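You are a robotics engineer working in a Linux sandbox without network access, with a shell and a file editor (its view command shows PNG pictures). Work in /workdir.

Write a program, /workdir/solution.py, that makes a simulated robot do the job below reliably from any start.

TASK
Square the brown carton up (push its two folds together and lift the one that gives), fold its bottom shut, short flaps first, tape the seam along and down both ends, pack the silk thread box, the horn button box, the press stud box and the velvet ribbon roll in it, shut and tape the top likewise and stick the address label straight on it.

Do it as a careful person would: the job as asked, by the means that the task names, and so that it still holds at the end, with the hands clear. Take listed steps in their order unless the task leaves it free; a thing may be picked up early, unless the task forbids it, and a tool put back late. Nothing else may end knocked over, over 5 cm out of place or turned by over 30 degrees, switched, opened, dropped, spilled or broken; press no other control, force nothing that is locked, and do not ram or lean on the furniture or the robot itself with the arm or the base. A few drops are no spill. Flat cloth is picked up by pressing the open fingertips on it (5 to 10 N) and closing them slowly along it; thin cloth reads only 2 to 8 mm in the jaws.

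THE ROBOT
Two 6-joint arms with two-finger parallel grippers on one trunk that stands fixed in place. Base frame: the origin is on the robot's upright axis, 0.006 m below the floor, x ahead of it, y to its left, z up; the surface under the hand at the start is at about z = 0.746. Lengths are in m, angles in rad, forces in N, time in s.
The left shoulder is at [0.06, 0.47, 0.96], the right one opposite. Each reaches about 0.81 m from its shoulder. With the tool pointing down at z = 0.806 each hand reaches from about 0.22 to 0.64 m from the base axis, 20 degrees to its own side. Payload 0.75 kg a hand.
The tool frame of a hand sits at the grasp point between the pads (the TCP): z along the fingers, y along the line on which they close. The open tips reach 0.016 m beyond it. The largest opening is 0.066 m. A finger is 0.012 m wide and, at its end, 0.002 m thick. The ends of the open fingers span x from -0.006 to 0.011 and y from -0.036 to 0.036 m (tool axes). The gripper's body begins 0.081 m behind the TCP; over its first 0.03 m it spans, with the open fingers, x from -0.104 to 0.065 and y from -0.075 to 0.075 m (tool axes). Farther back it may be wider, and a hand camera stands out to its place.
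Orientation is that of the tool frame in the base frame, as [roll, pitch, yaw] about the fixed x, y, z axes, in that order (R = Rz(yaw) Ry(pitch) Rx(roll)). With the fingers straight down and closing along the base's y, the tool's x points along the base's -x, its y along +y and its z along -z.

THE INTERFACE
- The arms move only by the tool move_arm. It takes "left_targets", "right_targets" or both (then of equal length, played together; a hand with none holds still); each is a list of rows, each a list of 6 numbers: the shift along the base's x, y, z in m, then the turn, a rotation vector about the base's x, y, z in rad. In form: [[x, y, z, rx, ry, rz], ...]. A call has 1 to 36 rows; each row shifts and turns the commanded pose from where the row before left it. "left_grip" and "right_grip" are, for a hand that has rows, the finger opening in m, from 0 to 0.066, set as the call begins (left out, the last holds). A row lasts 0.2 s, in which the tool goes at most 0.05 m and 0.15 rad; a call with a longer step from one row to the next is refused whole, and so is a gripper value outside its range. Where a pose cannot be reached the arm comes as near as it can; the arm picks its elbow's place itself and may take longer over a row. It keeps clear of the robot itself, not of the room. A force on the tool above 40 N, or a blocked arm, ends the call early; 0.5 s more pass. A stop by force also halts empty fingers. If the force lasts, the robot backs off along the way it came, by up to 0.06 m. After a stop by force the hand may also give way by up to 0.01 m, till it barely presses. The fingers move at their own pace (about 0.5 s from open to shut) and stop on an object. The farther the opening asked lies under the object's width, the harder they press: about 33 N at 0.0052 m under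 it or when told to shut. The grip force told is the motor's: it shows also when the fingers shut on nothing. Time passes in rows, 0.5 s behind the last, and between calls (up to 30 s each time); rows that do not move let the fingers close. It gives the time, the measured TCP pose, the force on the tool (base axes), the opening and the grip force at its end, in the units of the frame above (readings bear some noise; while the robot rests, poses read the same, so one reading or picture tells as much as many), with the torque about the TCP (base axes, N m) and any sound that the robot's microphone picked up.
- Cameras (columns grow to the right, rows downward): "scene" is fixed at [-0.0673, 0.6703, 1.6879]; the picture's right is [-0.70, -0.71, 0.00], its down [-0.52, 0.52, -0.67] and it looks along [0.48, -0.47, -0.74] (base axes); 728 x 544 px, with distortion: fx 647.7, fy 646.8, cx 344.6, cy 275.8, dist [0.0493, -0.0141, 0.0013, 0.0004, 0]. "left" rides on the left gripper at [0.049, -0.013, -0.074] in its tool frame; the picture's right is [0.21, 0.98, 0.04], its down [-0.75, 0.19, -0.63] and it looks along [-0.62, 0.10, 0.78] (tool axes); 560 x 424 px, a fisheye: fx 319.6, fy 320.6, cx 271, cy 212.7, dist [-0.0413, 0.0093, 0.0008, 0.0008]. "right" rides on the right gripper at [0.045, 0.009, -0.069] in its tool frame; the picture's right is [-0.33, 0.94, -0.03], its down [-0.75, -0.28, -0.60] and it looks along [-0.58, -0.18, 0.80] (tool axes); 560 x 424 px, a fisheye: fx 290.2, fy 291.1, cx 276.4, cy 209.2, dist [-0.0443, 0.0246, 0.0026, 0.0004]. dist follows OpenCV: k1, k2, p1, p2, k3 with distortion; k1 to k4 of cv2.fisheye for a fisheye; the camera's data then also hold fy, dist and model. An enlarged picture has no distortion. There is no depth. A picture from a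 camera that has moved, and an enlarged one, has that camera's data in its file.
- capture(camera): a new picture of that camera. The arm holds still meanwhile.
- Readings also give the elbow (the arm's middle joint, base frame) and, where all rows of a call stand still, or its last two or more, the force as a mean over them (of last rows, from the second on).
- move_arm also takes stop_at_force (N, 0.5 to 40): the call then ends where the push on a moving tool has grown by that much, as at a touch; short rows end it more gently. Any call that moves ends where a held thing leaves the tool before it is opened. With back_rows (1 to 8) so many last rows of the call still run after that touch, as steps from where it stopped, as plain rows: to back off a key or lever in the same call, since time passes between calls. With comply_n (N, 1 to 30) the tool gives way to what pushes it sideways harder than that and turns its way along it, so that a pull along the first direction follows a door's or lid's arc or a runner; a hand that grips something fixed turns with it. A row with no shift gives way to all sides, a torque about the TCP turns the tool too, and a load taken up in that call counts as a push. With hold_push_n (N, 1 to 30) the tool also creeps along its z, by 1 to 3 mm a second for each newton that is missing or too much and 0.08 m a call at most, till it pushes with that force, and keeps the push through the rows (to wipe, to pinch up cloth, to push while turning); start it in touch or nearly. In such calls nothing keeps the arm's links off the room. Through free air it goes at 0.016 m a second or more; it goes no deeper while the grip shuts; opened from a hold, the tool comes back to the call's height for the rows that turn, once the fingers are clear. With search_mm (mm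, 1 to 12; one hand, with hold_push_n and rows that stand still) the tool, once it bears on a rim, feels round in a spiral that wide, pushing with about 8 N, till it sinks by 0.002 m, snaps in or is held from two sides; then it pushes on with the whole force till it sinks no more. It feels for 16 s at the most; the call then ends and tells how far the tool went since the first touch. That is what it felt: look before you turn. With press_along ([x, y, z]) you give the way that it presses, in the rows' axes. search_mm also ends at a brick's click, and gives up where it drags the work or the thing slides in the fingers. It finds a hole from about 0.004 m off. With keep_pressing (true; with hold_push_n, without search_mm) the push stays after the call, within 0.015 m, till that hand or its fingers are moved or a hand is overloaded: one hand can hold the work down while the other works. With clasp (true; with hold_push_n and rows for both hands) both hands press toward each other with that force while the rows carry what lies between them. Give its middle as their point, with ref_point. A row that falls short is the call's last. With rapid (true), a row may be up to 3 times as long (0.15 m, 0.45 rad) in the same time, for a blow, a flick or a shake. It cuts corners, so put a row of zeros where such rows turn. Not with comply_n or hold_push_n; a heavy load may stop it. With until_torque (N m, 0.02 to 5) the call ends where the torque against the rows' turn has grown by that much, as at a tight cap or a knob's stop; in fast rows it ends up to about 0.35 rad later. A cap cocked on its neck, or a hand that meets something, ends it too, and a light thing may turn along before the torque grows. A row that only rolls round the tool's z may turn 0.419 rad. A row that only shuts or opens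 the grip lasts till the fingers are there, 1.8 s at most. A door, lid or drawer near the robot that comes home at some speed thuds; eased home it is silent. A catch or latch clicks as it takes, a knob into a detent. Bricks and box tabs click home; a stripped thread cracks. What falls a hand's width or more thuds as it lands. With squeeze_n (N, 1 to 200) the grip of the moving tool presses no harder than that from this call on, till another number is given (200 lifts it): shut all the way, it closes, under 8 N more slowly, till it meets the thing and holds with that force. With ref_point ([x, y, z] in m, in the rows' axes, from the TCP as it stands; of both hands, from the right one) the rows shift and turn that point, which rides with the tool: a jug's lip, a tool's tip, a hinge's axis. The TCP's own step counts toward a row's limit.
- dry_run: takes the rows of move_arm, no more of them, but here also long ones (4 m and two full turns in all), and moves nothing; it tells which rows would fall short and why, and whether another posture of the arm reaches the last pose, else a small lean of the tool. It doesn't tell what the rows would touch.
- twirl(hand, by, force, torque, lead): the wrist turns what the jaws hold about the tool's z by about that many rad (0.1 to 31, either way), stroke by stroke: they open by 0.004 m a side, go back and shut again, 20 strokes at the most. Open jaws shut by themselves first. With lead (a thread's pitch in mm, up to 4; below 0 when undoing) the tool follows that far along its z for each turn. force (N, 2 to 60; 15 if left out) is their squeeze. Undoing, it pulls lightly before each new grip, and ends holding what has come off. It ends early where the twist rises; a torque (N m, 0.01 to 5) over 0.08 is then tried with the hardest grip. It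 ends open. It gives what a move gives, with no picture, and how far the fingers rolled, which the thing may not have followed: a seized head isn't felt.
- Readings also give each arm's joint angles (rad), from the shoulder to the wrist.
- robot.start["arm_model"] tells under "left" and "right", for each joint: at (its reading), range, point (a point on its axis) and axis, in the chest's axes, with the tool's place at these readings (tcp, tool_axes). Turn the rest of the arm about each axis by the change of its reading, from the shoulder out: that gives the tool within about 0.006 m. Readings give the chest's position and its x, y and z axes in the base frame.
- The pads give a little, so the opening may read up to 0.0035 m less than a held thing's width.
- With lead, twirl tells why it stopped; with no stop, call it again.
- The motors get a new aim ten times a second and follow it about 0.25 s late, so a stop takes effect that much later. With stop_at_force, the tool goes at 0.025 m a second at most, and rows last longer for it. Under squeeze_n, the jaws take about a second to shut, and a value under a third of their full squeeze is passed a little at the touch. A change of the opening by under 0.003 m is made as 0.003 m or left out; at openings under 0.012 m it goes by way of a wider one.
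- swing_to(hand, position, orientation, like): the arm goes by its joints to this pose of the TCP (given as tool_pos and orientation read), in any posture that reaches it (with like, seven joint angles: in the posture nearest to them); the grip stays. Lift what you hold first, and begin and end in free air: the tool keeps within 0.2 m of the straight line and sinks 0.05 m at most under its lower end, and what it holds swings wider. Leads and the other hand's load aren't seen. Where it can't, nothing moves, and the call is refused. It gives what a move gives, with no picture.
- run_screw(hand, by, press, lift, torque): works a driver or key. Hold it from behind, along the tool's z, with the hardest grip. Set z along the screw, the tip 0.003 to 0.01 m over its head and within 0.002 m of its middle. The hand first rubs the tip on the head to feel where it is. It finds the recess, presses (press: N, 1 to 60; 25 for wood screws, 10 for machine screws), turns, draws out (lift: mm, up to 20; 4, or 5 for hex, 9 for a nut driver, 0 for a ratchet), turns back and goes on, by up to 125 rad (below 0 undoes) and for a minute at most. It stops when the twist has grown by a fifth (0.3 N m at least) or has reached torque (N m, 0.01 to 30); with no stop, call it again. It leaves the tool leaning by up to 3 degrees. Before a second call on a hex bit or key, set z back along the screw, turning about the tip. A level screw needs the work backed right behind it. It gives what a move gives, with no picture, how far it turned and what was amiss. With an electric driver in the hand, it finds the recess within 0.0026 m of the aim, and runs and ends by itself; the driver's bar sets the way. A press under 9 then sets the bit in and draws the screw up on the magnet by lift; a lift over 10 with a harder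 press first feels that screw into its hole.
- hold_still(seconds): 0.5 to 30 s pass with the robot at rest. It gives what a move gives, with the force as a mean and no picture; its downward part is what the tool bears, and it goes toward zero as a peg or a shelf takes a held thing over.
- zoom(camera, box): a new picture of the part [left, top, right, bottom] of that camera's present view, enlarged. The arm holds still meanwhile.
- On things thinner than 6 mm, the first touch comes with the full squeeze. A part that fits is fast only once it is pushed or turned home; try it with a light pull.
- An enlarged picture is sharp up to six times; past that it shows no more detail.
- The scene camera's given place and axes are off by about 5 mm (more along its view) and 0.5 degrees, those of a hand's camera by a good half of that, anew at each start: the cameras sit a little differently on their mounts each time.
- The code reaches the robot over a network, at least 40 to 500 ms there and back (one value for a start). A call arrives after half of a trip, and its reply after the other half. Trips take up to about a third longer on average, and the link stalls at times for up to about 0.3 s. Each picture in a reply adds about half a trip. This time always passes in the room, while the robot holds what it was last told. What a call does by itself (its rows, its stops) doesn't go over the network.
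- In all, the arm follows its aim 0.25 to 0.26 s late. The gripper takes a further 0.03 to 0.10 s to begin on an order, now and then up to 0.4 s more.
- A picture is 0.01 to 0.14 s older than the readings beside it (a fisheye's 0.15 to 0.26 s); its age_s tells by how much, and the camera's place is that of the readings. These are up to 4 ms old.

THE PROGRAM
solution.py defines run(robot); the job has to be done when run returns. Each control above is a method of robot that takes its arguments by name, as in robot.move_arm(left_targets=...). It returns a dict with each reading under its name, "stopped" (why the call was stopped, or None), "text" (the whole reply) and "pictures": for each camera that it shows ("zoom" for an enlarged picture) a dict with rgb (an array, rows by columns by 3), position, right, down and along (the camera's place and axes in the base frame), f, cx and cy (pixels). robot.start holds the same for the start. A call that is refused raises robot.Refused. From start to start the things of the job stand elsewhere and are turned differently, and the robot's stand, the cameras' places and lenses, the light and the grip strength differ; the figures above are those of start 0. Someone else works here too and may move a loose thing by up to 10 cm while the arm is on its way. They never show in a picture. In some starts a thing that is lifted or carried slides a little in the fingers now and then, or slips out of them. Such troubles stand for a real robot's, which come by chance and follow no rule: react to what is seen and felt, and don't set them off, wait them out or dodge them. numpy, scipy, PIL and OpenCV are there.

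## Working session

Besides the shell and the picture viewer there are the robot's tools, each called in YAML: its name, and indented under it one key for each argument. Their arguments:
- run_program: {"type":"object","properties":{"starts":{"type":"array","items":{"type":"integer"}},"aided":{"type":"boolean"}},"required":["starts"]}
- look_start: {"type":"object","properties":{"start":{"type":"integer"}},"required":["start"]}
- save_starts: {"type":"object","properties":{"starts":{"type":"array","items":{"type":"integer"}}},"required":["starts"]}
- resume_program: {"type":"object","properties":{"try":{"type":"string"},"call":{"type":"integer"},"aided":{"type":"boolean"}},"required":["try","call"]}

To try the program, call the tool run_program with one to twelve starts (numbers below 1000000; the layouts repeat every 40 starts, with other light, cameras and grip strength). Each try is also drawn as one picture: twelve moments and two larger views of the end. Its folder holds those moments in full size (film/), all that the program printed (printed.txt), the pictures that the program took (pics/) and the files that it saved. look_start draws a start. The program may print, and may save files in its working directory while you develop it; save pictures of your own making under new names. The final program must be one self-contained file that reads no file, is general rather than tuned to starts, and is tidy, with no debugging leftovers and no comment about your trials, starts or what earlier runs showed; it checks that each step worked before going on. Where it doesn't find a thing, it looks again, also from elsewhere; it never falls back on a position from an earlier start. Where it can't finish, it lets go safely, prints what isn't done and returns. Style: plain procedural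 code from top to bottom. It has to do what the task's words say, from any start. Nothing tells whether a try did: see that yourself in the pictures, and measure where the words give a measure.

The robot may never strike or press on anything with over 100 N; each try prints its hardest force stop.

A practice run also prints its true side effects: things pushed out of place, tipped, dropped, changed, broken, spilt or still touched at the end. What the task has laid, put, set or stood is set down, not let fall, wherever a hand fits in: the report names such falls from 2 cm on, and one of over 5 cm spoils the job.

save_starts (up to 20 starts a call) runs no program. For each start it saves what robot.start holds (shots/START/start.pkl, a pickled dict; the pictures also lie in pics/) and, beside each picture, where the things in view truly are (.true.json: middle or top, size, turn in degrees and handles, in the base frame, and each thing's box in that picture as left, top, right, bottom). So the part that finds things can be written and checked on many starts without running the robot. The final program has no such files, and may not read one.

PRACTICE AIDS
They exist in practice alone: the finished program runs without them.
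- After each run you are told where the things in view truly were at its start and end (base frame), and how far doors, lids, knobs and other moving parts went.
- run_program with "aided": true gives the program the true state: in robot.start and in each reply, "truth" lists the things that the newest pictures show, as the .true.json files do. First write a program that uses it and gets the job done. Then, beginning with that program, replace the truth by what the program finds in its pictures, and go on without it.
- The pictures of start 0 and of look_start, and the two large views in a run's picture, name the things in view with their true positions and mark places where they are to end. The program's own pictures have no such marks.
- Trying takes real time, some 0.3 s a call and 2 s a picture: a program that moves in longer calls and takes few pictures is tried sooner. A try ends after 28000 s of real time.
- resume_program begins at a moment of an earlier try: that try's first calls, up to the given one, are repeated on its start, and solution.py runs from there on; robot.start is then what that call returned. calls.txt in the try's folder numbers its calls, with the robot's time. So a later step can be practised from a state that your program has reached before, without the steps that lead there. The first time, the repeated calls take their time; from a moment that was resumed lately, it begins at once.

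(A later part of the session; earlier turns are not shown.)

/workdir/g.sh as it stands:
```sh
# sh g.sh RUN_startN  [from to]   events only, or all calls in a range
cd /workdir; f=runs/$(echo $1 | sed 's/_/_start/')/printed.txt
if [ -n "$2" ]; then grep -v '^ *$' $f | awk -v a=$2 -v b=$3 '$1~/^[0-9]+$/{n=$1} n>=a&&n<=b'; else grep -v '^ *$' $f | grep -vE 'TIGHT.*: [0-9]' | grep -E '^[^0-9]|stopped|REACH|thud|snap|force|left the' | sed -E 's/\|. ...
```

run_program:
  starts: [12,13,3,8]
  aided: true

```text
start 12: the program ran to its end; ended at 319 s after 204 calls; force stops 4, the hardest at 50 N; side effects: none; picture: runs/093_start12/film.png
truly, at the start (base frame, m): brown carton middle [0.421, -0.134, 0.763], turned -100.0 degrees; silk thread box middle [0.321, 0.074, 0.777], turned 40.0 degrees; brown carton inside top [0.377, -0.126, 0.84], turned -100.0 degrees; horn button box middle [0.391, 0.228, 0.776], turned 178.0 degrees; press stud box middle [0.424, 0.124, 0.774], turned -109.0 degrees; velvet ribbon roll middle [0.396, 0.045, 0.776], turned 115.0 degrees; address label middle [0.534, 0.075, 0.836], turned -100.0 degrees; brown carton left bottom flap middle [0.342, -0.089, 0.769], turned to 0.0 degrees (shut 90.0, open 0.0); brown carton front bottom flap middle [0.333, -0.118, 0.763], turned to 0.0 degrees (shut 90.0, open 0.0); brown carton left wall middle [0.426, -0.104, 0.769], turned to 2.0 degrees (shut 90.0, open 0.0); brown carton back bottom flap middle [0.307, -0.266, 0.772], turned to 0.0 degrees (shut 90.0, open 0.0); black project board middle [0.403, -0.207, 0.755], turned -100.0 degrees; brown carton back wall middle [0.395, -0.281, 0.772], turned to 178.0 degrees (shut 90.0, open 0.0); brown carton left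 top flap middle [0.51, -0.119, 0.769], turned to 0.0 degrees (shut 90.0, open 0.0); brown carton front top flap middle [0.508, -0.149, 0.763], turned to 0.0 degrees (shut 90.0, open 0.0); brown carton back top flap middle [0.482, -0.297, 0.772], turned to 0.0 degrees (shut 90.0, open 0.0)
truly, at the end (base frame, m): brown carton middle [0.421, -0.134, 0.763], turned -100.0 degrees; silk thread box middle [0.321, 0.074, 0.777], turned 40.0 degrees; horn button box middle [0.391, 0.228, 0.776], turned 178.0 degrees; press stud box middle [0.424, 0.124, 0.774], turned -109.0 degrees; velvet ribbon roll middle [0.323, 0.169, 0.776], turned 55.0 degrees; address label middle [0.534, 0.075, 0.836], turned -100.0 degrees; red tape gun middle [0.356, -0.525, 0.79], turned 0.0 degrees; brown carton left bottom flap middle [0.342, -0.089, 0.769], turned to 0.0 degrees (shut 90.0, open 0.0); brown carton left wall middle [0.426, -0.104, 0.769], turned to 2.0 degrees (shut 90.0, open 0.0); brown carton right bottom flap middle [0.306, -0.296, 0.766], turned to -0.0 degrees (shut 90.0, open 0.0); brown carton right wall middle [0.389, -0.311, 0.766], turned to 2.0 degrees (shut 90.0, open 0.0); brown carton front bottom flap middle [0.333, -0.118, 0.763], turned to 0.0 degrees (shut 90.0, open 0.0); brown carton back bottom flap middle [0.307, -0.266, 0.772], turned to 0.0 degrees (shut 90.0, open 0.0); brown carton back wall middle [0.395, -0.281, 0.772], turned to 178.0 degrees (shut 90.0, open 0.0); label feeder middle [0.559, 0.07, 0.799], turned -100.0 degrees; brown carton left top flap middle [0.51, -0.119, 0.769], turned to 0.0 degrees (shut 90.0, open 0.0)
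truly, parts that move: brown carton left bottom flap turns from 90 (shut) to 0 (open) degrees: 0 at the start, 0 to 0 on the way, 0 at the end; brown carton front bottom flap turns from 90 (shut) to 0 (open) degrees: 0 at the start, 0 to 0 on the way, 0 at the end; brown carton left wall turns from 90 (shut) to 0 (open) degrees: 2 at the start, 2 to 2 on the way, 2 at the end; brown carton back bottom flap turns from 90 (shut) to 0 (open) degrees: 0 at the start, 0 to 0 on the way, 0 at the end; brown carton back wall turns from 90 (shut) to 0 (open) degrees: 178 at the start, 178 to 178 on the way, 178 at the end; brown carton left top flap turns from 90 (shut) to 0 (open) degrees: 0 at the start, 0 to 0 on the way, 0 at the end; brown carton front top flap turns from 90 (shut) to 0 (open) degrees: 0 at the start, 0 to 0 on the way, 0 at the end; brown carton back top flap turns from 90 (shut) to 0 (open) degrees: 0 at the start, 0 to 0 on the way, 0 at the end

start 13: the program ran to its end; ended at 428 s after 240 calls; force stops 4, the hardest at 58 N; side effects: none; picture: runs/093_start13/film.png
truly, at the start (base frame, m): brown carton middle [0.415, -0.335, 0.761], turned -105.0 degrees; silk thread box middle [0.339, -0.075, 0.774], turned -119.0 degrees; brown carton inside top [0.372, -0.323, 0.838], turned -105.0 degrees; horn button box middle [0.375, 0.029, 0.773], turned -15.0 degrees; press stud box middle [0.444, -0.028, 0.771], turned -82.0 degrees; velvet ribbon roll middle [0.395, -0.15, 0.772], turned -38.0 degrees; address label middle [0.548, -0.138, 0.834], turned -105.0 degrees; brown carton back wall middle [0.375, -0.479, 0.77], turned to 178.0 degrees (shut 90.0, open 0.0); black project board middle [0.39, -0.405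, 0.753], turned -105.0 degrees; brown carton back bottom flap middle [0.29, -0.455, 0.77], turned to 0.0 degrees (shut 90.0, open 0.0); brown carton left wall middle [0.423, -0.306, 0.767], turned to 2.0 degrees (shut 90.0, open 0.0); brown carton back top flap middle [0.461, -0.503, 0.77], turned to 0.0 degrees (shut 90.0, open 0.0); brown carton front bottom flap middle [0.33, -0.311, 0.761], turned to 0.0 degrees (shut 90.0, open 0.0); brown carton left bottom flap middle [0.341, -0.283, 0.767], turned to 0.0 degrees (shut 90.0, open 0.0); brown carton front top flap middle [0.501, -0.358, 0.761], turned to 0.0 degrees (shut 90.0, open 0.0); brown carton left top flap middle [0.505, -0.328, 0.767], turned to 0.0 degrees (shut 90.0, open 0.0)
truly, at the end (base frame, m): brown carton middle [0.343, -0.261, 0.761], turned -94.0 degrees; silk thread box middle [0.337, -0.038, 0.774], turned 0.0 degrees; brown carton inside top [0.299, -0.258, 0.838], turned -94.0 degrees; horn button box middle [0.375, 0.029, 0.773], turned -15.0 degrees; press stud box middle [0.444, -0.028, 0.771], turned -82.0 degrees; velvet ribbon roll middle [0.445, -0.112, 0.772], turned -38.0 degrees; address label middle [0.548, -0.138, 0.834], turned -105.0 degrees; brown carton left bottom flap middle [0.26, -0.225, 0.767], turned to 0.0 degrees (shut 90.0, open 0.0); brown carton right wall middle [0.331, -0.441, 0.763], turned to 2.0 degrees (shut 90.0, open 0.0); brown carton left wall middle [0.345, -0.231, 0.767], turned to 2.0 degrees (shut 90.0, open 0.0); brown carton right bottom flap middle [0.247, -0.435, 0.763], turned to -0.0 degrees (shut 90.0, open 0.0); red tape gun middle [0.313, -0.717, 0.788], turned -5.0 degrees; brown carton back wall middle [0.333, -0.411, 0.77], turned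 to 178.0 degrees (shut 90.0, open 0.0); brown carton front bottom flap middle [0.254, -0.255, 0.761], turned to 0.2 degrees (shut 90.0, open 0.0); brown carton back bottom flap middle [0.245, -0.405, 0.77], turned to 0.0 degrees (shut 90.0, open 0.0); brown carton right top flap middle [0.416, -0.446, 0.763], turned to -0.0 degrees (shut 90.0, open 0.0)
truly, parts that move: brown carton back wall turns from 90 (shut) to 0 (open) degrees: 178 at the start, 178 to 178 on the way, 178 at the end; brown carton back bottom flap turns from 90 (shut) to 0 (open) degrees: 0 at the start, 0 to 0 on the way, 0 at the end; brown carton left wall turns from 90 (shut) to 0 (open) degrees: 2 at the start, 2 to 2 on the way, 2 at the end; brown carton back top flap turns from 90 (shut) to 0 (open) degrees: 0 at the start, 0 to 0 on the way, 0 at the end; brown carton front bottom flap turns from 90 (shut) to 0 (open) degrees: 0 at the start, 0 to 0.2 on the way, 0.2 at the end; brown carton left bottom flap turns from 90 (shut) to 0 (open) degrees: 0 at the start, 0 to 0 on the way, 0 at the end; brown carton front top flap turns from 90 (shut) to 0 (open) degrees: 0 at the start, 0 to 0 on the way, 0 at the end; brown carton left top flap turns from 90 (shut) to 0 (open) degrees: 0 at the start, 0 to 0 on the way, 0 at the end

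start 3: the program ran to its end; ended at 647 s after 326 calls; force stops 0; side effects: none; picture: runs/093_start3/film.png
truly, at the start (base frame, m): brown carton middle [0.525, -0.159, 0.76], turned -88.0 degrees; silk thread box middle [0.387, 0.015, 0.774], turned -145.0 degrees; brown carton inside top [0.48, -0.16, 0.837], turned -88.0 degrees; horn button box middle [0.391, 0.123, 0.773], turned 69.0 degrees; press stud box middle [0.481, 0.133, 0.771], turned -160.0 degrees; velvet ribbon roll middle [0.485, 0.036, 0.772], turned -160.0 degrees; address label middle [0.591, 0.069, 0.834], turned -88.0 degrees; brown carton left bottom flap middle [0.439, -0.132, 0.767], turned to 0.0 degrees (shut 90.0, open 0.0); brown carton front bottom flap middle [0.436, -0.162, 0.76], turned to 0.0 degrees (shut 90.0, open 0.0); brown carton back bottom flap middle [0.441, -0.312, 0.769], turned to 0.0 degrees (shut 90.0, open 0.0); brown carton left wall middle [0.524, -0.129, 0.767], turned to 2.0 degrees (shut 90.0, open 0.0); black project board middle [0.522, -0.234, 0.752], turned -88.0 degrees; brown carton back wall middle [0.53, -0.309, 0.769], turned to 178.0 degrees (shut 90.0, open 0.0); brown carton left top flap middle [0.608, -0.125, 0.767], turned to 0.0 degrees (shut 90.0, open 0.0); brown carton front top flap middle [0.613, -0.155, 0.76], turned to 0.0 degrees (shut 90.0, open 0.0); brown carton back top flap middle [0.619, -0.305, 0.769], turned to 0.0 degrees (shut 90.0, open 0.0)
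truly, at the end (base frame, m): brown carton middle [0.386, -0.218, 0.885], turned -51.0 degrees; silk thread box middle [0.362, 0.252, 0.762], turned 180.0 degrees; brown carton inside top [0.446, -0.17, 0.93], turned -51.0 degrees; horn button box middle [0.391, 0.123, 0.773], turned 69.0 degrees; press stud box middle [0.481, 0.133, 0.771], turned -160.0 degrees; velvet ribbon roll middle [0.456, 0.256, 0.76], turned -160.0 degrees; address label middle [0.591, 0.069, 0.834], turned -88.0 degrees; brown carton left bottom flap middle [0.381, -0.089, 0.97], turned to 0.5 degrees (shut 90.0, open 0.0); brown carton front bottom flap middle [0.386, -0.218, 0.974], turned to 0.6 degrees (shut 90.0, open 0.0); brown carton left wall middle [0.381, -0.089, 0.885], turned to 88.0 degrees (shut 90.0, open 0.0); brown carton back bottom flap middle [0.508, -0.127, 0.974], turned to 1.4 degrees (shut 90.0, open 0.0); brown carton right bottom flap middle [0.514, -0.256, 0.97], turned to -0.1 degrees (shut 90.0, open 0.0); brown carton left top flap middle [0.381, -0.089, 0.8], turned to 0.1 degrees (shut 90.0, open 0.0); brown carton back wall middle [0.509, -0.126, 0.885], turned to 92.0 degrees (shut 90.0, open 0.0); brown carton front top flap middle [0.386, -0.218, 0.796], turned to 1.0 degrees (shut 90.0, open 0.0); brown carton right wall middle [0.514, -0.256, 0.885], turned to 88.0 degrees (shut 90.0, open 0.0)
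truly, parts that move: brown carton left bottom flap turns from 90 (shut) to 0 (open) degrees: 0 at the start, 0 to 0.5 on the way, 0.5 at the end; brown carton front bottom flap turns from 90 (shut) to 0 (open) degrees: 0 at the start, 0 to 0.6 on the way, 0.6 at the end; brown carton back bottom flap turns from 90 (shut) to 0 (open) degrees: 0 at the start, -5.5 to 2 on the way, 1.4 at the end; brown carton left wall turns from 90 (shut) to 0 (open) degrees: 2 at the start, 2 to 135 on the way, 88 at the end; brown carton back wall turns from 90 (shut) to 0 (open) degrees: 178 at the start, 45 to 178 on the way, 92 at the end; brown carton left top flap turns from 90 (shut) to 0 (open) degrees: 0 at the start, 0 to 0.1 on the way, 0.1 at the end; brown carton front top flap turns from 90 (shut) to 0 (open) degrees: 0 at the start, 0 to 1.1 on the way, 1 at the end; brown carton back top flap turns from 90 (shut) to 0 (open) degrees: 0 at the start, 0 to 1.5 on the way, 1.4 at the end

start 8: the program ran to its end; ended at 1114 s after 533 calls; force stops 0; side effects: none; picture: runs/093_start8/film.png
truly, at the start (base frame, m): brown carton middle [0.48, -0.12, 0.761], turned -76.0 degrees; silk thread box middle [0.327, 0.023, 0.775], turned 99.0 degrees; brown carton inside top [0.437, -0.131, 0.838], turned -76.0 degrees; horn button box middle [0.332, 0.153, 0.774], turned 88.0 degrees; press stud box middle [0.424, 0.152, 0.772], turned 61.0 degrees; velvet ribbon roll middle [0.431, 0.022, 0.772], turned 29.0 degrees; address label middle [0.527, 0.11, 0.834], turned -83.0 degrees; brown carton front bottom flap middle [0.394, -0.142, 0.761], turned to 0.0 degrees (shut 90.0, open 0.0); brown carton left bottom flap middle [0.391, -0.111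, 0.768], turned to 0.0 degrees (shut 90.0, open 0.0); brown carton back bottom flap middle [0.43, -0.287, 0.77], turned to 0.0 degrees (shut 90.0, open 0.0); black project board middle [0.485, -0.198, 0.753], turned -83.0 degrees; brown carton left wall middle [0.473, -0.091, 0.768], turned to 2.0 degrees (shut 90.0, open 0.0); brown carton right bottom flap middle [0.441, -0.315, 0.764], turned to -0.0 degrees (shut 90.0, open 0.0); brown carton back wall middle [0.516, -0.266, 0.77], turned to 178.0 degrees (shut 90.0, open 0.0); brown carton right wall middle [0.523, -0.295, 0.764], turned to 2.0 degrees (shut 90.0, open 0.0); label feeder middle [0.553, 0.113, 0.797], turned -83.0 degrees
truly, at the end (base frame, m): brown carton middle [0.457, -0.125, 0.812], turned -54.0 degrees; silk thread box middle [0.31, 0.016, 0.775], turned 60.0 degrees; brown carton inside top [0.394, -0.17, 0.767], turned -54.0 degrees; horn button box middle [0.333, 0.153, 0.774], turned 88.0 degrees; press stud box middle [0.424, 0.152, 0.772], turned 61.0 degrees; velvet ribbon roll middle [0.283, 0.273, 0.76], turned 29.0 degrees; address label middle [0.527, 0.11, 0.834], turned -83.0 degrees; brown carton back top flap middle [0.33, -0.217, 0.9], turned to -4.0 degrees (shut 90.0, open 0.0); brown carton right top flap middle [0.469, -0.274, 0.891], turned to -32.3 degrees (shut 90.0, open 0.0); brown carton back wall middle [0.332, -0.216, 0.812], turned to 90.2 degrees (shut 90.0, open 0.0); brown carton left top flap middle [0.323, -0.071, 0.893], turned to -23.7 degrees (shut 90.0, open 0.0); brown carton front top flap middle [0.456, -0.126, 0.901], turned to 0.6 degrees (shut 90.0, open 0.0); brown carton right wall middle [0.457, -0.257, 0.812], turned to 89.8 degrees (shut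 90.0, open 0.0); brown carton left wall middle [0.332, -0.084, 0.812], turned to 89.8 degrees (shut 90.0, open 0.0); brown carton back bottom flap middle [0.363, -0.193, 0.761], turned to 90.0 degrees (shut 90.0, open 0.0); brown carton right bottom flap middle [0.435, -0.226, 0.765], turned to 89.7 degrees (shut 90.0, open 0.0)
truly, parts that move: brown carton front bottom flap turns from 90 (shut) to 0 (open) degrees: 0 at the start, -1.5 to 90.3 on the way, 90 at the end; brown carton left bottom flap turns from 90 (shut) to 0 (open) degrees: 0 at the start, 0 to 141 on the way, 89.7 at the end; brown carton back bottom flap turns from 90 (shut) to 0 (open) degrees: 0 at the start, -2.1 to 90.3 on the way, 90 at the end; brown carton left wall turns from 90 (shut) to 0 (open) degrees: 2 at the start, 2 to 135 on the way, 89.8 at the end; brown carton right bottom flap turns from 90 (shut) to 0 (open) degrees: -0 at the start, -0 to 104.5 on the way, 89.7 at the end; brown carton back wall turns from 90 (shut) to 0 (open) degrees: 178 at the start, 45 to 178 on the way, 90.2 at the end; brown carton right wall turns from 90 (shut) to 0 (open) degrees: 2 at the start, 2 to 135 on the way, 89.8 at the end; brown carton left top flap turns from 90 (shut) to 0 (open) degrees: 0 at the start, -47.1 to 0 on the way, -23.7 at the end
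```

```bash
cd /workdir; for s in 12 13 3 8; do echo "-- $s"; C=120 sh g.sh 093_$s | grep -vE '^ (good|flat) q0.[6-9].*\[-?[0-2],-?[0-2],-?[0-2]\]( |$)[^m]*$' | grep -v 'Trouble: stopped' | head -${N:-26}; done
```

```text
-- 12
STAGE survey at 0
 board q0.70/1232 23s 
 y q0.62/2618 board [-4,1,-2] zero [-15,2,4,36,0,-10] [-3,-2,-1,-7,35,14] 28s 
STAGE things at 93
 gun q0.73/186 [-2,0,-1] 0 
 label q0.66/108 [1,-3,1] 
STAGE square at 119
 ASIDE velve
144 L[399 -14 764] e[0 0 0] F[2 -4 2] R[332 -397 763] e[0 0 0] F[0 0 2] stopped in row 5 (right hand): the force on the 
162 L[400 -12 763] e[0 0 0] F[4 -4 0] R[333 -395 763] e[0 0 0] F[0 0 3] stopped in row 5 (right hand): the force on the 
180 L[400 -12 763] e[0 0 0] F[3 -5 0] R[335 -397 763] e[0 0 0] F[0 0 0] stopped in row 5 (right hand): the force on the 
198 L[398 -12 763] e[0 0 0] F[-4 3 0] R[333 -395 763] e[0 0 0] F[0 -1 0] stopped in row 5 (right hand): the force on the
GAVE UP square
END 204 319
-- 13
STAGE survey at 0
 board q0.63/1218 23s 
 y q0.63/2686 board [4,3,-3] zero [19,0,1,-50,-8,10] [-10,-1,7,32,-24,24] 28s 
STAGE things at 90
 gun q0.82/224 [0,-2,-1] 0 
 label q0.55/108 [-2,-3,0] 
STAGE square at 118
 ASIDE silk 
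 good q0.56/199 silk [0,-2,0] 1 [1,0,0] t 0 
 ASIDE velve
 SLIDE [-125,47,0] 16
 flat q0.74/322 [0,-1,0] miss [16,-1,0] -4 
180 L[314 -139 760] e[0 0 0] F[5 -7 1] R[306 -532 761] e[0 0 0] F[0 2 2] stopped in row 5 (right hand): the force on the
198 L[315 -141 760] e[0 0 0] F[0 -3 2] R[306 -531 761] e[0 0 0] F[-1 2 6] stopped in row 5 (right hand): the force on th
216 L[317 -140 760] e[0 0 0] F[5 -10 4] R[306 -531 761] e[0 0 0] F[-1 2 4] stopped in row 5 (right hand): the force on t
234 L[315 -142 760] e[0 0 0] F[1 -2 3] R[304 -532 761] e[0 0 0] F[-1 3 4] stopped in row 5 (right hand): the force on th
GAVE UP square
END 240 428
-- 3
STAGE survey at 0
 board q0.65/1393 24s 
 y q0.67/2949 board [-5,2,-2] zero [14,4,5,-51,26,-28] [-13,-2,0,38,26,-9] 29s 
STAGE things at 94
 gun q0.80/108 [0,-1,0] 1 
 label q0.59/108 [0,-3,0] 
STAGE square at 120
 ASIDE silk 
 ASIDE velve
 lying q0.35/788 [2,209,-2] 88 
Trouble: the carton has sprung back
 SLIDE [-22,-15,0] 2
 flat q0.72/580 [-1,-3,0] miss [6,3,0] -1 
 flat q0.79/195 [-1,-3,0] 
 lying q0.60/999 [-1,-4,0] 1 
STAGE stand at 214
 lying q0.60/997 [-1,-3,0] 1 
Trouble: the right hand can't reach [0.486 -0.132 1.022]
Trouble: the opened carton can't be found
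Trouble: the opened carton can't be found
Trouble: the opened carton can't be found
GAVE UP stand
END 326 647
-- 8
STAGE survey at 0
 board q0.70/1343 23s 
 y q0.76/2682 board [-8,2,-1] zero [-8,-6,-1,34,46,-47] [18,-1,-3,-51,38,-35] 28s 
STAGE things at 90
 gun q0.82/111 [0,0,0] 0 
 label q0.64/105 [0,-3,2] 
 good q0.56/159 silk [4,-25,0] 1 [1,0,1] t 0 
STAGE square at 115
 ASIDE silk 
 ASIDE velve
 good q0.66/95 velve [0,-3,2] 0 [0,0,3] t 0 
 SLIDE [-7,0,0] -7
 flat q0.73/375 [0,-3,1] miss [-6,3,1] 5 
 lying q0.59/1038 [0,-3,0] 2 
STAGE stand at 182
 lying q0.59/1037 [0,-3,0] 2 
STAGE brace at 199
 carton q0.55/1084 [0,-4] 4 at [4,-3] 0 sh -1 fl -1 -1 2 2 
STAGE seal1 at 213
 carton q0.56/1056 [0,-3] 4 at [7,-6] 0 sh -1 fl -1 28 1 2 
 carton q0.55/1042 [0,-2] 3 at [7,4] 4 sh -2 fl -3 52 -1 62 
 carton q0.46/804 [1,-2] 2 at [11,4] 5 sh 1 fl 90 89 89 83(90) 
 gun q0.78/116 [1,-2,0] 1 
 roller q0.67/58 [-1,2,0] [-2,-2,-2] slip [0,-10,0] 
319 R[510 -276 1172] e[-1 0 -7] F[-8 -2 -11] g22.5 heard: snap 
 carton q0.50/991 [1,-2] 3 at [13,2] 5 sh 0 fl 78(90) 89 73(90) 82(90) 
```

```bash
cd /workdir; C=210 sh g.sh 093_12 138 145; echo; sh g.sh 093_3 152 172 | grep -E '^1(5[7-9]|6)'; sh g.sh 093_3 196 230 | grep -E '^(19[7-9]|2[012])' | head -22; echo; C=150 sh g.sh 093_8 | tail -n +38 | head -30
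```

```text
138 R[327 -398 849] e[0 -2 0] F[2 -1 3] 
 flat q0.72/235 [0,-2,0] 
143 L[398 -10 780] e[0 -1 1] F[-4 6 2] R[328 -397 779] e[0 0 0] F[2 0 2] 
Trouble: stopped in row 5 (right hand): the force on the tool passed its limit at 50 N (the readings are from after the stop); the commanded pose is now the measured one
144 L[399 -14 764] e[0 0 0] F[2 -4 2] R[332 -397 763] e[0 0 0] F[0 0 2] stopped in row 5 (right hand): the force on the tool passed its limit at 50 N (the readings are from after the stop); the commanded pose i
145 R[334 -396 764] e[2 1 1] F[3 -1 2] g15.8 

157 L[472 -41 778] e[-2 -2 2] F[-7 9 3] R[487 -433 777] e[-2 0 1] F[2 0 2] 
158 L[476 -47 761] e[2 -7 12] F[-10 10 11] R[490 -432 760] e[1 1 11] F[-14 -2 23] 
159 L[473 -44 761] e[-1 -4 3] F[9 -11 -5] R[487 -432 761] e[-2 2 -1] F[3 -1 -5] 
160 L[484 -51 761] e[16 13 4] 2d F[-7 22 9] R[488 -417 762] e[6 -24 1] 2d F[9 -18 -4] | W2 c[525,-157,760] y-88 t0 
161 L[467 -56 803] e[-3 3 -6] F[6 -6 -4] R[485 -351 876] e[0 0 2] F[0 1 -4] | W2 c[522,-127,760] y-90 t0 
162 L[470 -56 949] e[1 2 -1] F[-6 8 -2] R[478 -188 898] e[1 1 0] F[-8 -3 0] 
164 L[472 -55 810] e[0 -1 1] F[-6 6 3] R[483 -262 907] e[1 -1 1] F[9 4 -2] 
165 L[474 -25 804] e[0 1 -3] F[6 -7 -5] 
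166 R[483 -302 907] e[0 0 1] F[6 2 -2] 
167 L[473 -3 861] e[0 2 -6] F[6 -7 -3] R[485 -333 958] e[1 -1 2] F[0 0 -5] 
168 L[259 116 1215] e[0 0 1] F[-5 8 -10] g65.9 
169 R[264 -302 1098] e[1 -1 2] F[5 2 4] g65.5 
198 L[460 -20 779] e[-1 -1 3] F[-7 10 2] R[485 -416 776] e[-1 -3 0] F[2 -1 2] 
199 L[462 -24 759] e[1 -5 11] F[-8 10 10] R[489 -414 760] e[3 -1 12] F[-14 -2 23] 
200 L[459 -23 760] e[-2 -3 3] F[7 -10 -4] R[485 -415 760] e[-1 -2 -2] F[6 0 -5] 
201 L[465 -34 760] e[10 9 3] F[-11 24 9] R[485 -400 762] e[7 -27 1] 3d F[9 -20 -3] | W2 c[514,-140,760] y-89 t0 
202 L[458 -29 796] e[0 9 -11] 2d F[0 3 -6] R[484 -337 876] e[2 -7 1] F[-1 -4 -3] | W62 c[510,-134,779] y-87 t10 
203 L[462 -31 952] e[6 6 3] F[-11 18 -2] R[482 -178 894] e[5 -10 -5] F[-8 -11 -2] | W135 c[511,-69,857] y-86 t69 
205 L[459 -29 803] e[0 5 -4] F[-4 8 4] R[483 -246 910] e[3 -4 4] F[8 1 2] | W101 c[513,-132,783] y-86 t13 
206 L[461 -5 803] e[0 1 -3] F[6 -6 -6] | W92 c[513,-133,760] y-85 t0 
207 R[482 -283 907] e[1 -2 0] F[9 3 -2] 
208 L[460 15 863] e[0 0 -3] F[7 -6 -4] R[483 -313 957] e[1 -2 0] F[0 0 -4] 
209 L[258 116 1215] e[-2 1 1] F[-5 7 -9] g65.9 
210 R[264 -301 1098] e[1 0 1] F[5 3 4] g65.9 
215 L[258 115 1215] e[-1 0 1] F[-5 8 -10] g65.9 
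216 R[264 -302 1097] e[1 -1 0] F[5 3 4] g65.9 
221 R[362 -155 922] e[1 -1 -3] F[0 1 3] g39.8 
222 R[362 -156 924] e[1 -2 -2] F[0 -2 -4] g39.8 
223 R[361 -153 928] e[0 1 2] F[0 -1 -5] g39.8 
224 R[401 -139 914] e[-1 1 2] F[-4 -6 2] g39.8 
225 R[403 -136 917] e[1 4 5] F[-1 -2 4] g4.7 | W93 c[516,-133,760] y-85 t0 BB=-6 
226 R[502 -160 1017] e[1 -2 -1] F[-12 -7 -6] g2.3 | W88 c[372,-230,904] y-60 t88 
227 R[500 -156 1017] e[0 1 0] F[-7 -4 -3] g2.3 | W88 c[370,-227,904] y-60 t88 
228 R[500 -155 993] e[-1 2 15] 2d F[11 9 9] g2.3 | W88 c[369,-226,885] y-60 

 carton q0.57/1067 [1,-2] 3 at [1,-7] -3 sh 0 fl -2 0 -0 13 
 carton q0.57/1083 [0,-2] 2 at [0,-3] -3 sh 1 fl -2 -25 -1 -33 
 carton q0.58/1114 [0,-2] 3 at [-16,-34] -11 sh 1 fl 2 -23 -4 -33 
 carton q0.58/1116 [0,-2] 2 at [-3,-1] 0 sh 1 fl 0 -23 -4 -33 
Trouble: the top flaps don't stay open
 carton q0.56/1130 [0,-2] 2 at [-3,-1] 0 sh 1 fl 0 -23 -4 -33 
 carton q0.57/1116 [0,-2] 3 at [-21,-34] -10 sh 1 fl 2 -23 -4 -33 
 carton q0.58/1124 [1,-2] 3 at [-2,0] 0 sh 1 fl -0 -24 -4 -33 
Trouble: the top flaps don't stay open
 carton q0.58/1121 [1,-2] 3 at [-2,0] 0 sh 1 fl -0 -24 -4 -33 
 carton q0.58/1116 [0,-2] 2 at [-18,-34] -10 sh 0 fl 2 -23 -5 -33 
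 carton q0.56/1116 [1,-2] 2 at [-1,-1] 0 sh 1 fl 2 -24 -5 -33 
Trouble: the top flaps don't stay open
 carton q0.57/1129 [0,-2] 2 at [-1,-1] 0 sh 1 fl -0 -23 -4 -33 
 carton q0.57/1117 [1,-2] 2 at [-17,-33] -9 sh 0 fl 2 -24 -5 -33 
 carton q0.59/1121 [0,-2] 2 at [-2,1] 0 sh 1 fl -0 -24 -5 -33 
Trouble: the top flaps don't stay open
GAVE UP open
END 533 1114
```

```bash
cd /workdir; G='STAGE|tape' sh g.sh 093_8 | tail -4; sh g.sh 093_8 372 392 | grep -vE '^ carton'; ls runs/093_start8/film | tr '\n' ' '; grep -E '^(38[0-9]) ' runs/093_start8/calls.txt | tr '\n' ';'; cat /tmp/cov.txt | sed -E 's/(silk |velve|horn |press); //g; s/\[square\] //g' | grep -vE '^[0-9]+: (\[[0-9,-]+\] -?[0-9]+; )?(SLIDE [^;]*; )?$'
```

```text
STAGE seal1 at 213
 tape 35 34 34 46 46 42 72 72 73 75 75 76 75 73 72 69 70 
STAGE turn at 340
STAGE open at 367
374 R[425 -235 962] e[-1 0 0] F[-8 -2 -1] 
375 L[348 -118 963] e[-2 0 1] F[-5 12 -2] 
376 L[349 -120 913] e[-1 -2 9] F[2 -4 8] R[428 -229 904] e[2 5 11] 2d F[1 3 17] | c[467,-144,812] y-56 LT=-6 RT=10 
377 L[311 -60 900] e[1 -2 10] F[6 -10 3] R[471 -296 893] e[0 4 3] F[-11 0 5] | c[460,-132,812] y-56 LT=-46 RT=-58 
379 L[350 -116 962] e[0 2 -1] F[-6 13 -3] R[427 -234 961] e[0 1 -1] F[0 0 -5] | c[460,-132,812] y-56 LT=-25 RT=-33 
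380 R[240 -307 1097] e[2 2 -2] F[4 3 4] g65.9 
381 L[238 119 1213] e[-1 -1 -2] F[3 -8 6] g65.9 
386 R[330 -165 962] e[0 1 -1] F[0 0 4] 
387 L[393 -98 963] e[1 1 0] F[-7 11 -1] 
388 L[393 -97 910] e[1 2 0] F[2 -3 4] R[335 -161 919] e[5 5 10] 2d F[1 0 15] 
389 L[454 -58 885] e[1 1 -1] F[2 -4 4] R[269 -206 886] e[1 2 0] F[1 0 3] | c[432,-194,876] y-73 t117 LT=-25 RT=-33 
391 L[392 -99 963] e[0 0 0] F[-1 1 -4] R[329 -166 959] e[-1 1 -4] F[-7 -3 -1] | c[449,-173,812] y-65 LT=-23 RT=-32 
00_0s.png 01_60s.png 02_92s.png 03_130s.png 04_192s.png 05_266s.png 06_342s.png 07_484s.png 08_671s.png 09_879s.png 10_977s.png 11_1114s.png 380 813.0 s move_arm;381 816.0 s move_arm;382 817.1 s hold_still;383 817.2 s capture;384 817.3 s capture;385 817.4 s zoom;386 826.4 s move_arm;387 830.9 s move_arm;388 832.1 s move_arm;389 834.3 s move_arm;0: SLIDE [-76,-7,0] 5; [silk] ASIDE [silk] take the silk thread box; 
3: [silk] ASIDE 
11: SLIDE [-18,30,0] 0; [silk] ASIDE 
14: SLIDE [-66,30,0] 0; [silk] ASIDE 
101: [458,-99,747] 13; [label] SLIDE [19,-43,0] -7; [label] SLIDE [17,-38,0] -6; [label] SLIDE [21,-34,0] -9; 
102: [459,-185,742] -10; [label] SLIDE [-2,42,0] 5; 
103: [424,-307,752] -6; [silk] ASIDE 
104: [491,-237,738] 10; SLIDE [-5,15,0] 8; [label] SLIDE [13,-33,0] -3; 
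105: [518,-287,746] 4; SLIDE [-20,30,0] 0; [silk] move the left hand; 
106: [424,-240,745] 14; [horn] take the horn button box; 
107: [462,-197,750] 4; SLIDE [-19,0,0] 0; [turn] SLIDE [20,27,0] -7; [turn] SLIDE [15,29,0] -9; [turn] SLIDE [12,41,0] -7; 
108: [485,-256,743] 11; [turn] SLIDE [0,-68,0] -4; [turn] SLIDE [3,-69,0] -2; [turn] SLIDE [-12,-63,0] 2; [label] SLIDE [-33,3,0] 7; [label] SLIDE [-34,22,0] 6; [label] SLIDE [-32,19,0] 8; 
110: [474,-117,746] 13; SLIDE [-19,0,0] 0; [turn] SLIDE [16,29,0] -4; [turn] SLIDE [17,30,0] -6; [label] SLIDE [-42,4,0] -2; [label] SLIDE [-38,7,0] -6; [label] SLIDE [-37,14,0] -4; 
111: [413,-255,749] -10; [turn] SLIDE [34,-18,0] -1; [turn] SLIDE [44,-24,0] -3; [turn] SLIDE [34,-21,0] -5; [press] move the right hand: -3; 
112: [486,-195,736] -12; [turn] SLIDE [0,-24,0] 12; [turn] SLIDE [-4,-13,0] 11; [label] SLIDE [-57,6,0] 5; [label] SLIDE [-59,8,0] 6; [label] SLIDE [-71,6,0] 6; 
113: [409,-345,748] -13; SLIDE [-36,31,0] 0; [turn] SLIDE [42,-36,0] 12; [turn] SLIDE [55,-41,0] 11; [turn] SLIDE [53,-39,0] 10; [silk] ASIDE 
116: [492,-154,754] -10; [label] SLIDE [-18,31,0] 10; [label] SLIDE [-22,31,0] 8; [label] SLIDE [-19,53,0] 6; 
117: [434,-147,743] 11; SLIDE [-20,0,0] 0; [turn] SLIDE [16,8,0] -9; [turn] SLIDE [28,11,0] -6; [horn] take the horn button box; 
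118: [521,-212,740] 13; SLIDE [-3,12,0] 9; [seal2] tape the seam; 
120: [422,-227,748] 11; SLIDE [-76,-7,0] 5; [turn] SLIDE [-3,4,0] -9; [turn] SLIDE [7,3,0] -11; [turn] SLIDE [-2,13,0] -9; [horn] take the horn button box; 
121: [442,-128,747] 4; SLIDE [-21,0,0] 0; [label] SLIDE [35,-10,0] -8; [label] SLIDE [38,-8,0] -8; 
122: [434,-203,740] 10; SLIDE [-34,0,0] 0; [label] SLIDE [36,9,0] 4; [label] SLIDE [40,-8,0] 2; 
123: [416,-255,740] 5; SLIDE [-36,0,0] 0; [label] SLIDE [-30,44,0] 2; [label] SLIDE [-19,32,0] 3; [label] SLIDE [-21,36,0] 2; 
124: [500,-78,750] 9; [stand] the right hand can't reach [ 0.483 -0.127 1.022]; 
125: [470,-197,739] 11; SLIDE [-35,0,0] 0; [label] SLIDE [18,-30,0] 4; [label] SLIDE [4,-38,0] 4; [label] SLIDE [4,-45,0] 5; 
126: [494,-370,755] -15; SLIDE [-111,44,0] 0; [turn] SLIDE [33,24,0] 3; [turn] SLIDE [24,29,0] 4; [turn] SLIDE [15,53,0] 1; [silk] ASIDE [silk] set the velvet ribbon roll down; 
127: [415,-312,753] -13; [turn] SLIDE [26,-27,0] 3; [turn] SLIDE [36,-32,0] 2; [turn] SLIDE [29,-27,0] 1; [silk] move the right hand; 
131: [476,-190,739] 4; SLIDE [-18,0,0] 0; [label] SLIDE [-8,-19,0] -9; [label] SLIDE [-5,-16,0] -10; [label] SLIDE [-5,-17,0] -12; 
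132: [483,-204,753] -11; [press] ASIDE [press] set the press stud box down; 
133: [476,-189,747] 14; SLIDE [-21,-29,0] 0; [turn] SLIDE [-41,-33,0] 4; [turn] SLIDE [-40,-34,0] 4; [turn] SLIDE [-52,-34,0] 5; 
134: [475,-149,751] 14; SLIDE [-36,0,0] 0; [label] SLIDE [24,-20,0] 2; 
136: [402,-344,743] -11; SLIDE [-21,30,0] 0; [silk] ASIDE [label] SLIDE [-46,8,0] 7; [label] SLIDE [-37,4,0] 8; [label] SLIDE [-41,19,0] 10; 
137: [446,-188,748] 11; SLIDE [-35,0,0] 0; [turn] SLIDE [27,-46,0] 10; [turn] SLIDE [27,-45,0] 10; [turn] SLIDE [19,-49,0] 12; 
138: [494,-193,754] 2; SLIDE [-18,-3,0] 1; [label] SLIDE [-24,-41,0] 5; [label] SLIDE [-13,-50,0] 6; [label] SLIDE [-26,-54,0] 7; 
139: [466,-304,737] -2; SLIDE [-21,31,0] 0; [turn] SLIDE [9,-31,0] 7; [silk] move the left hand: -9; 
```

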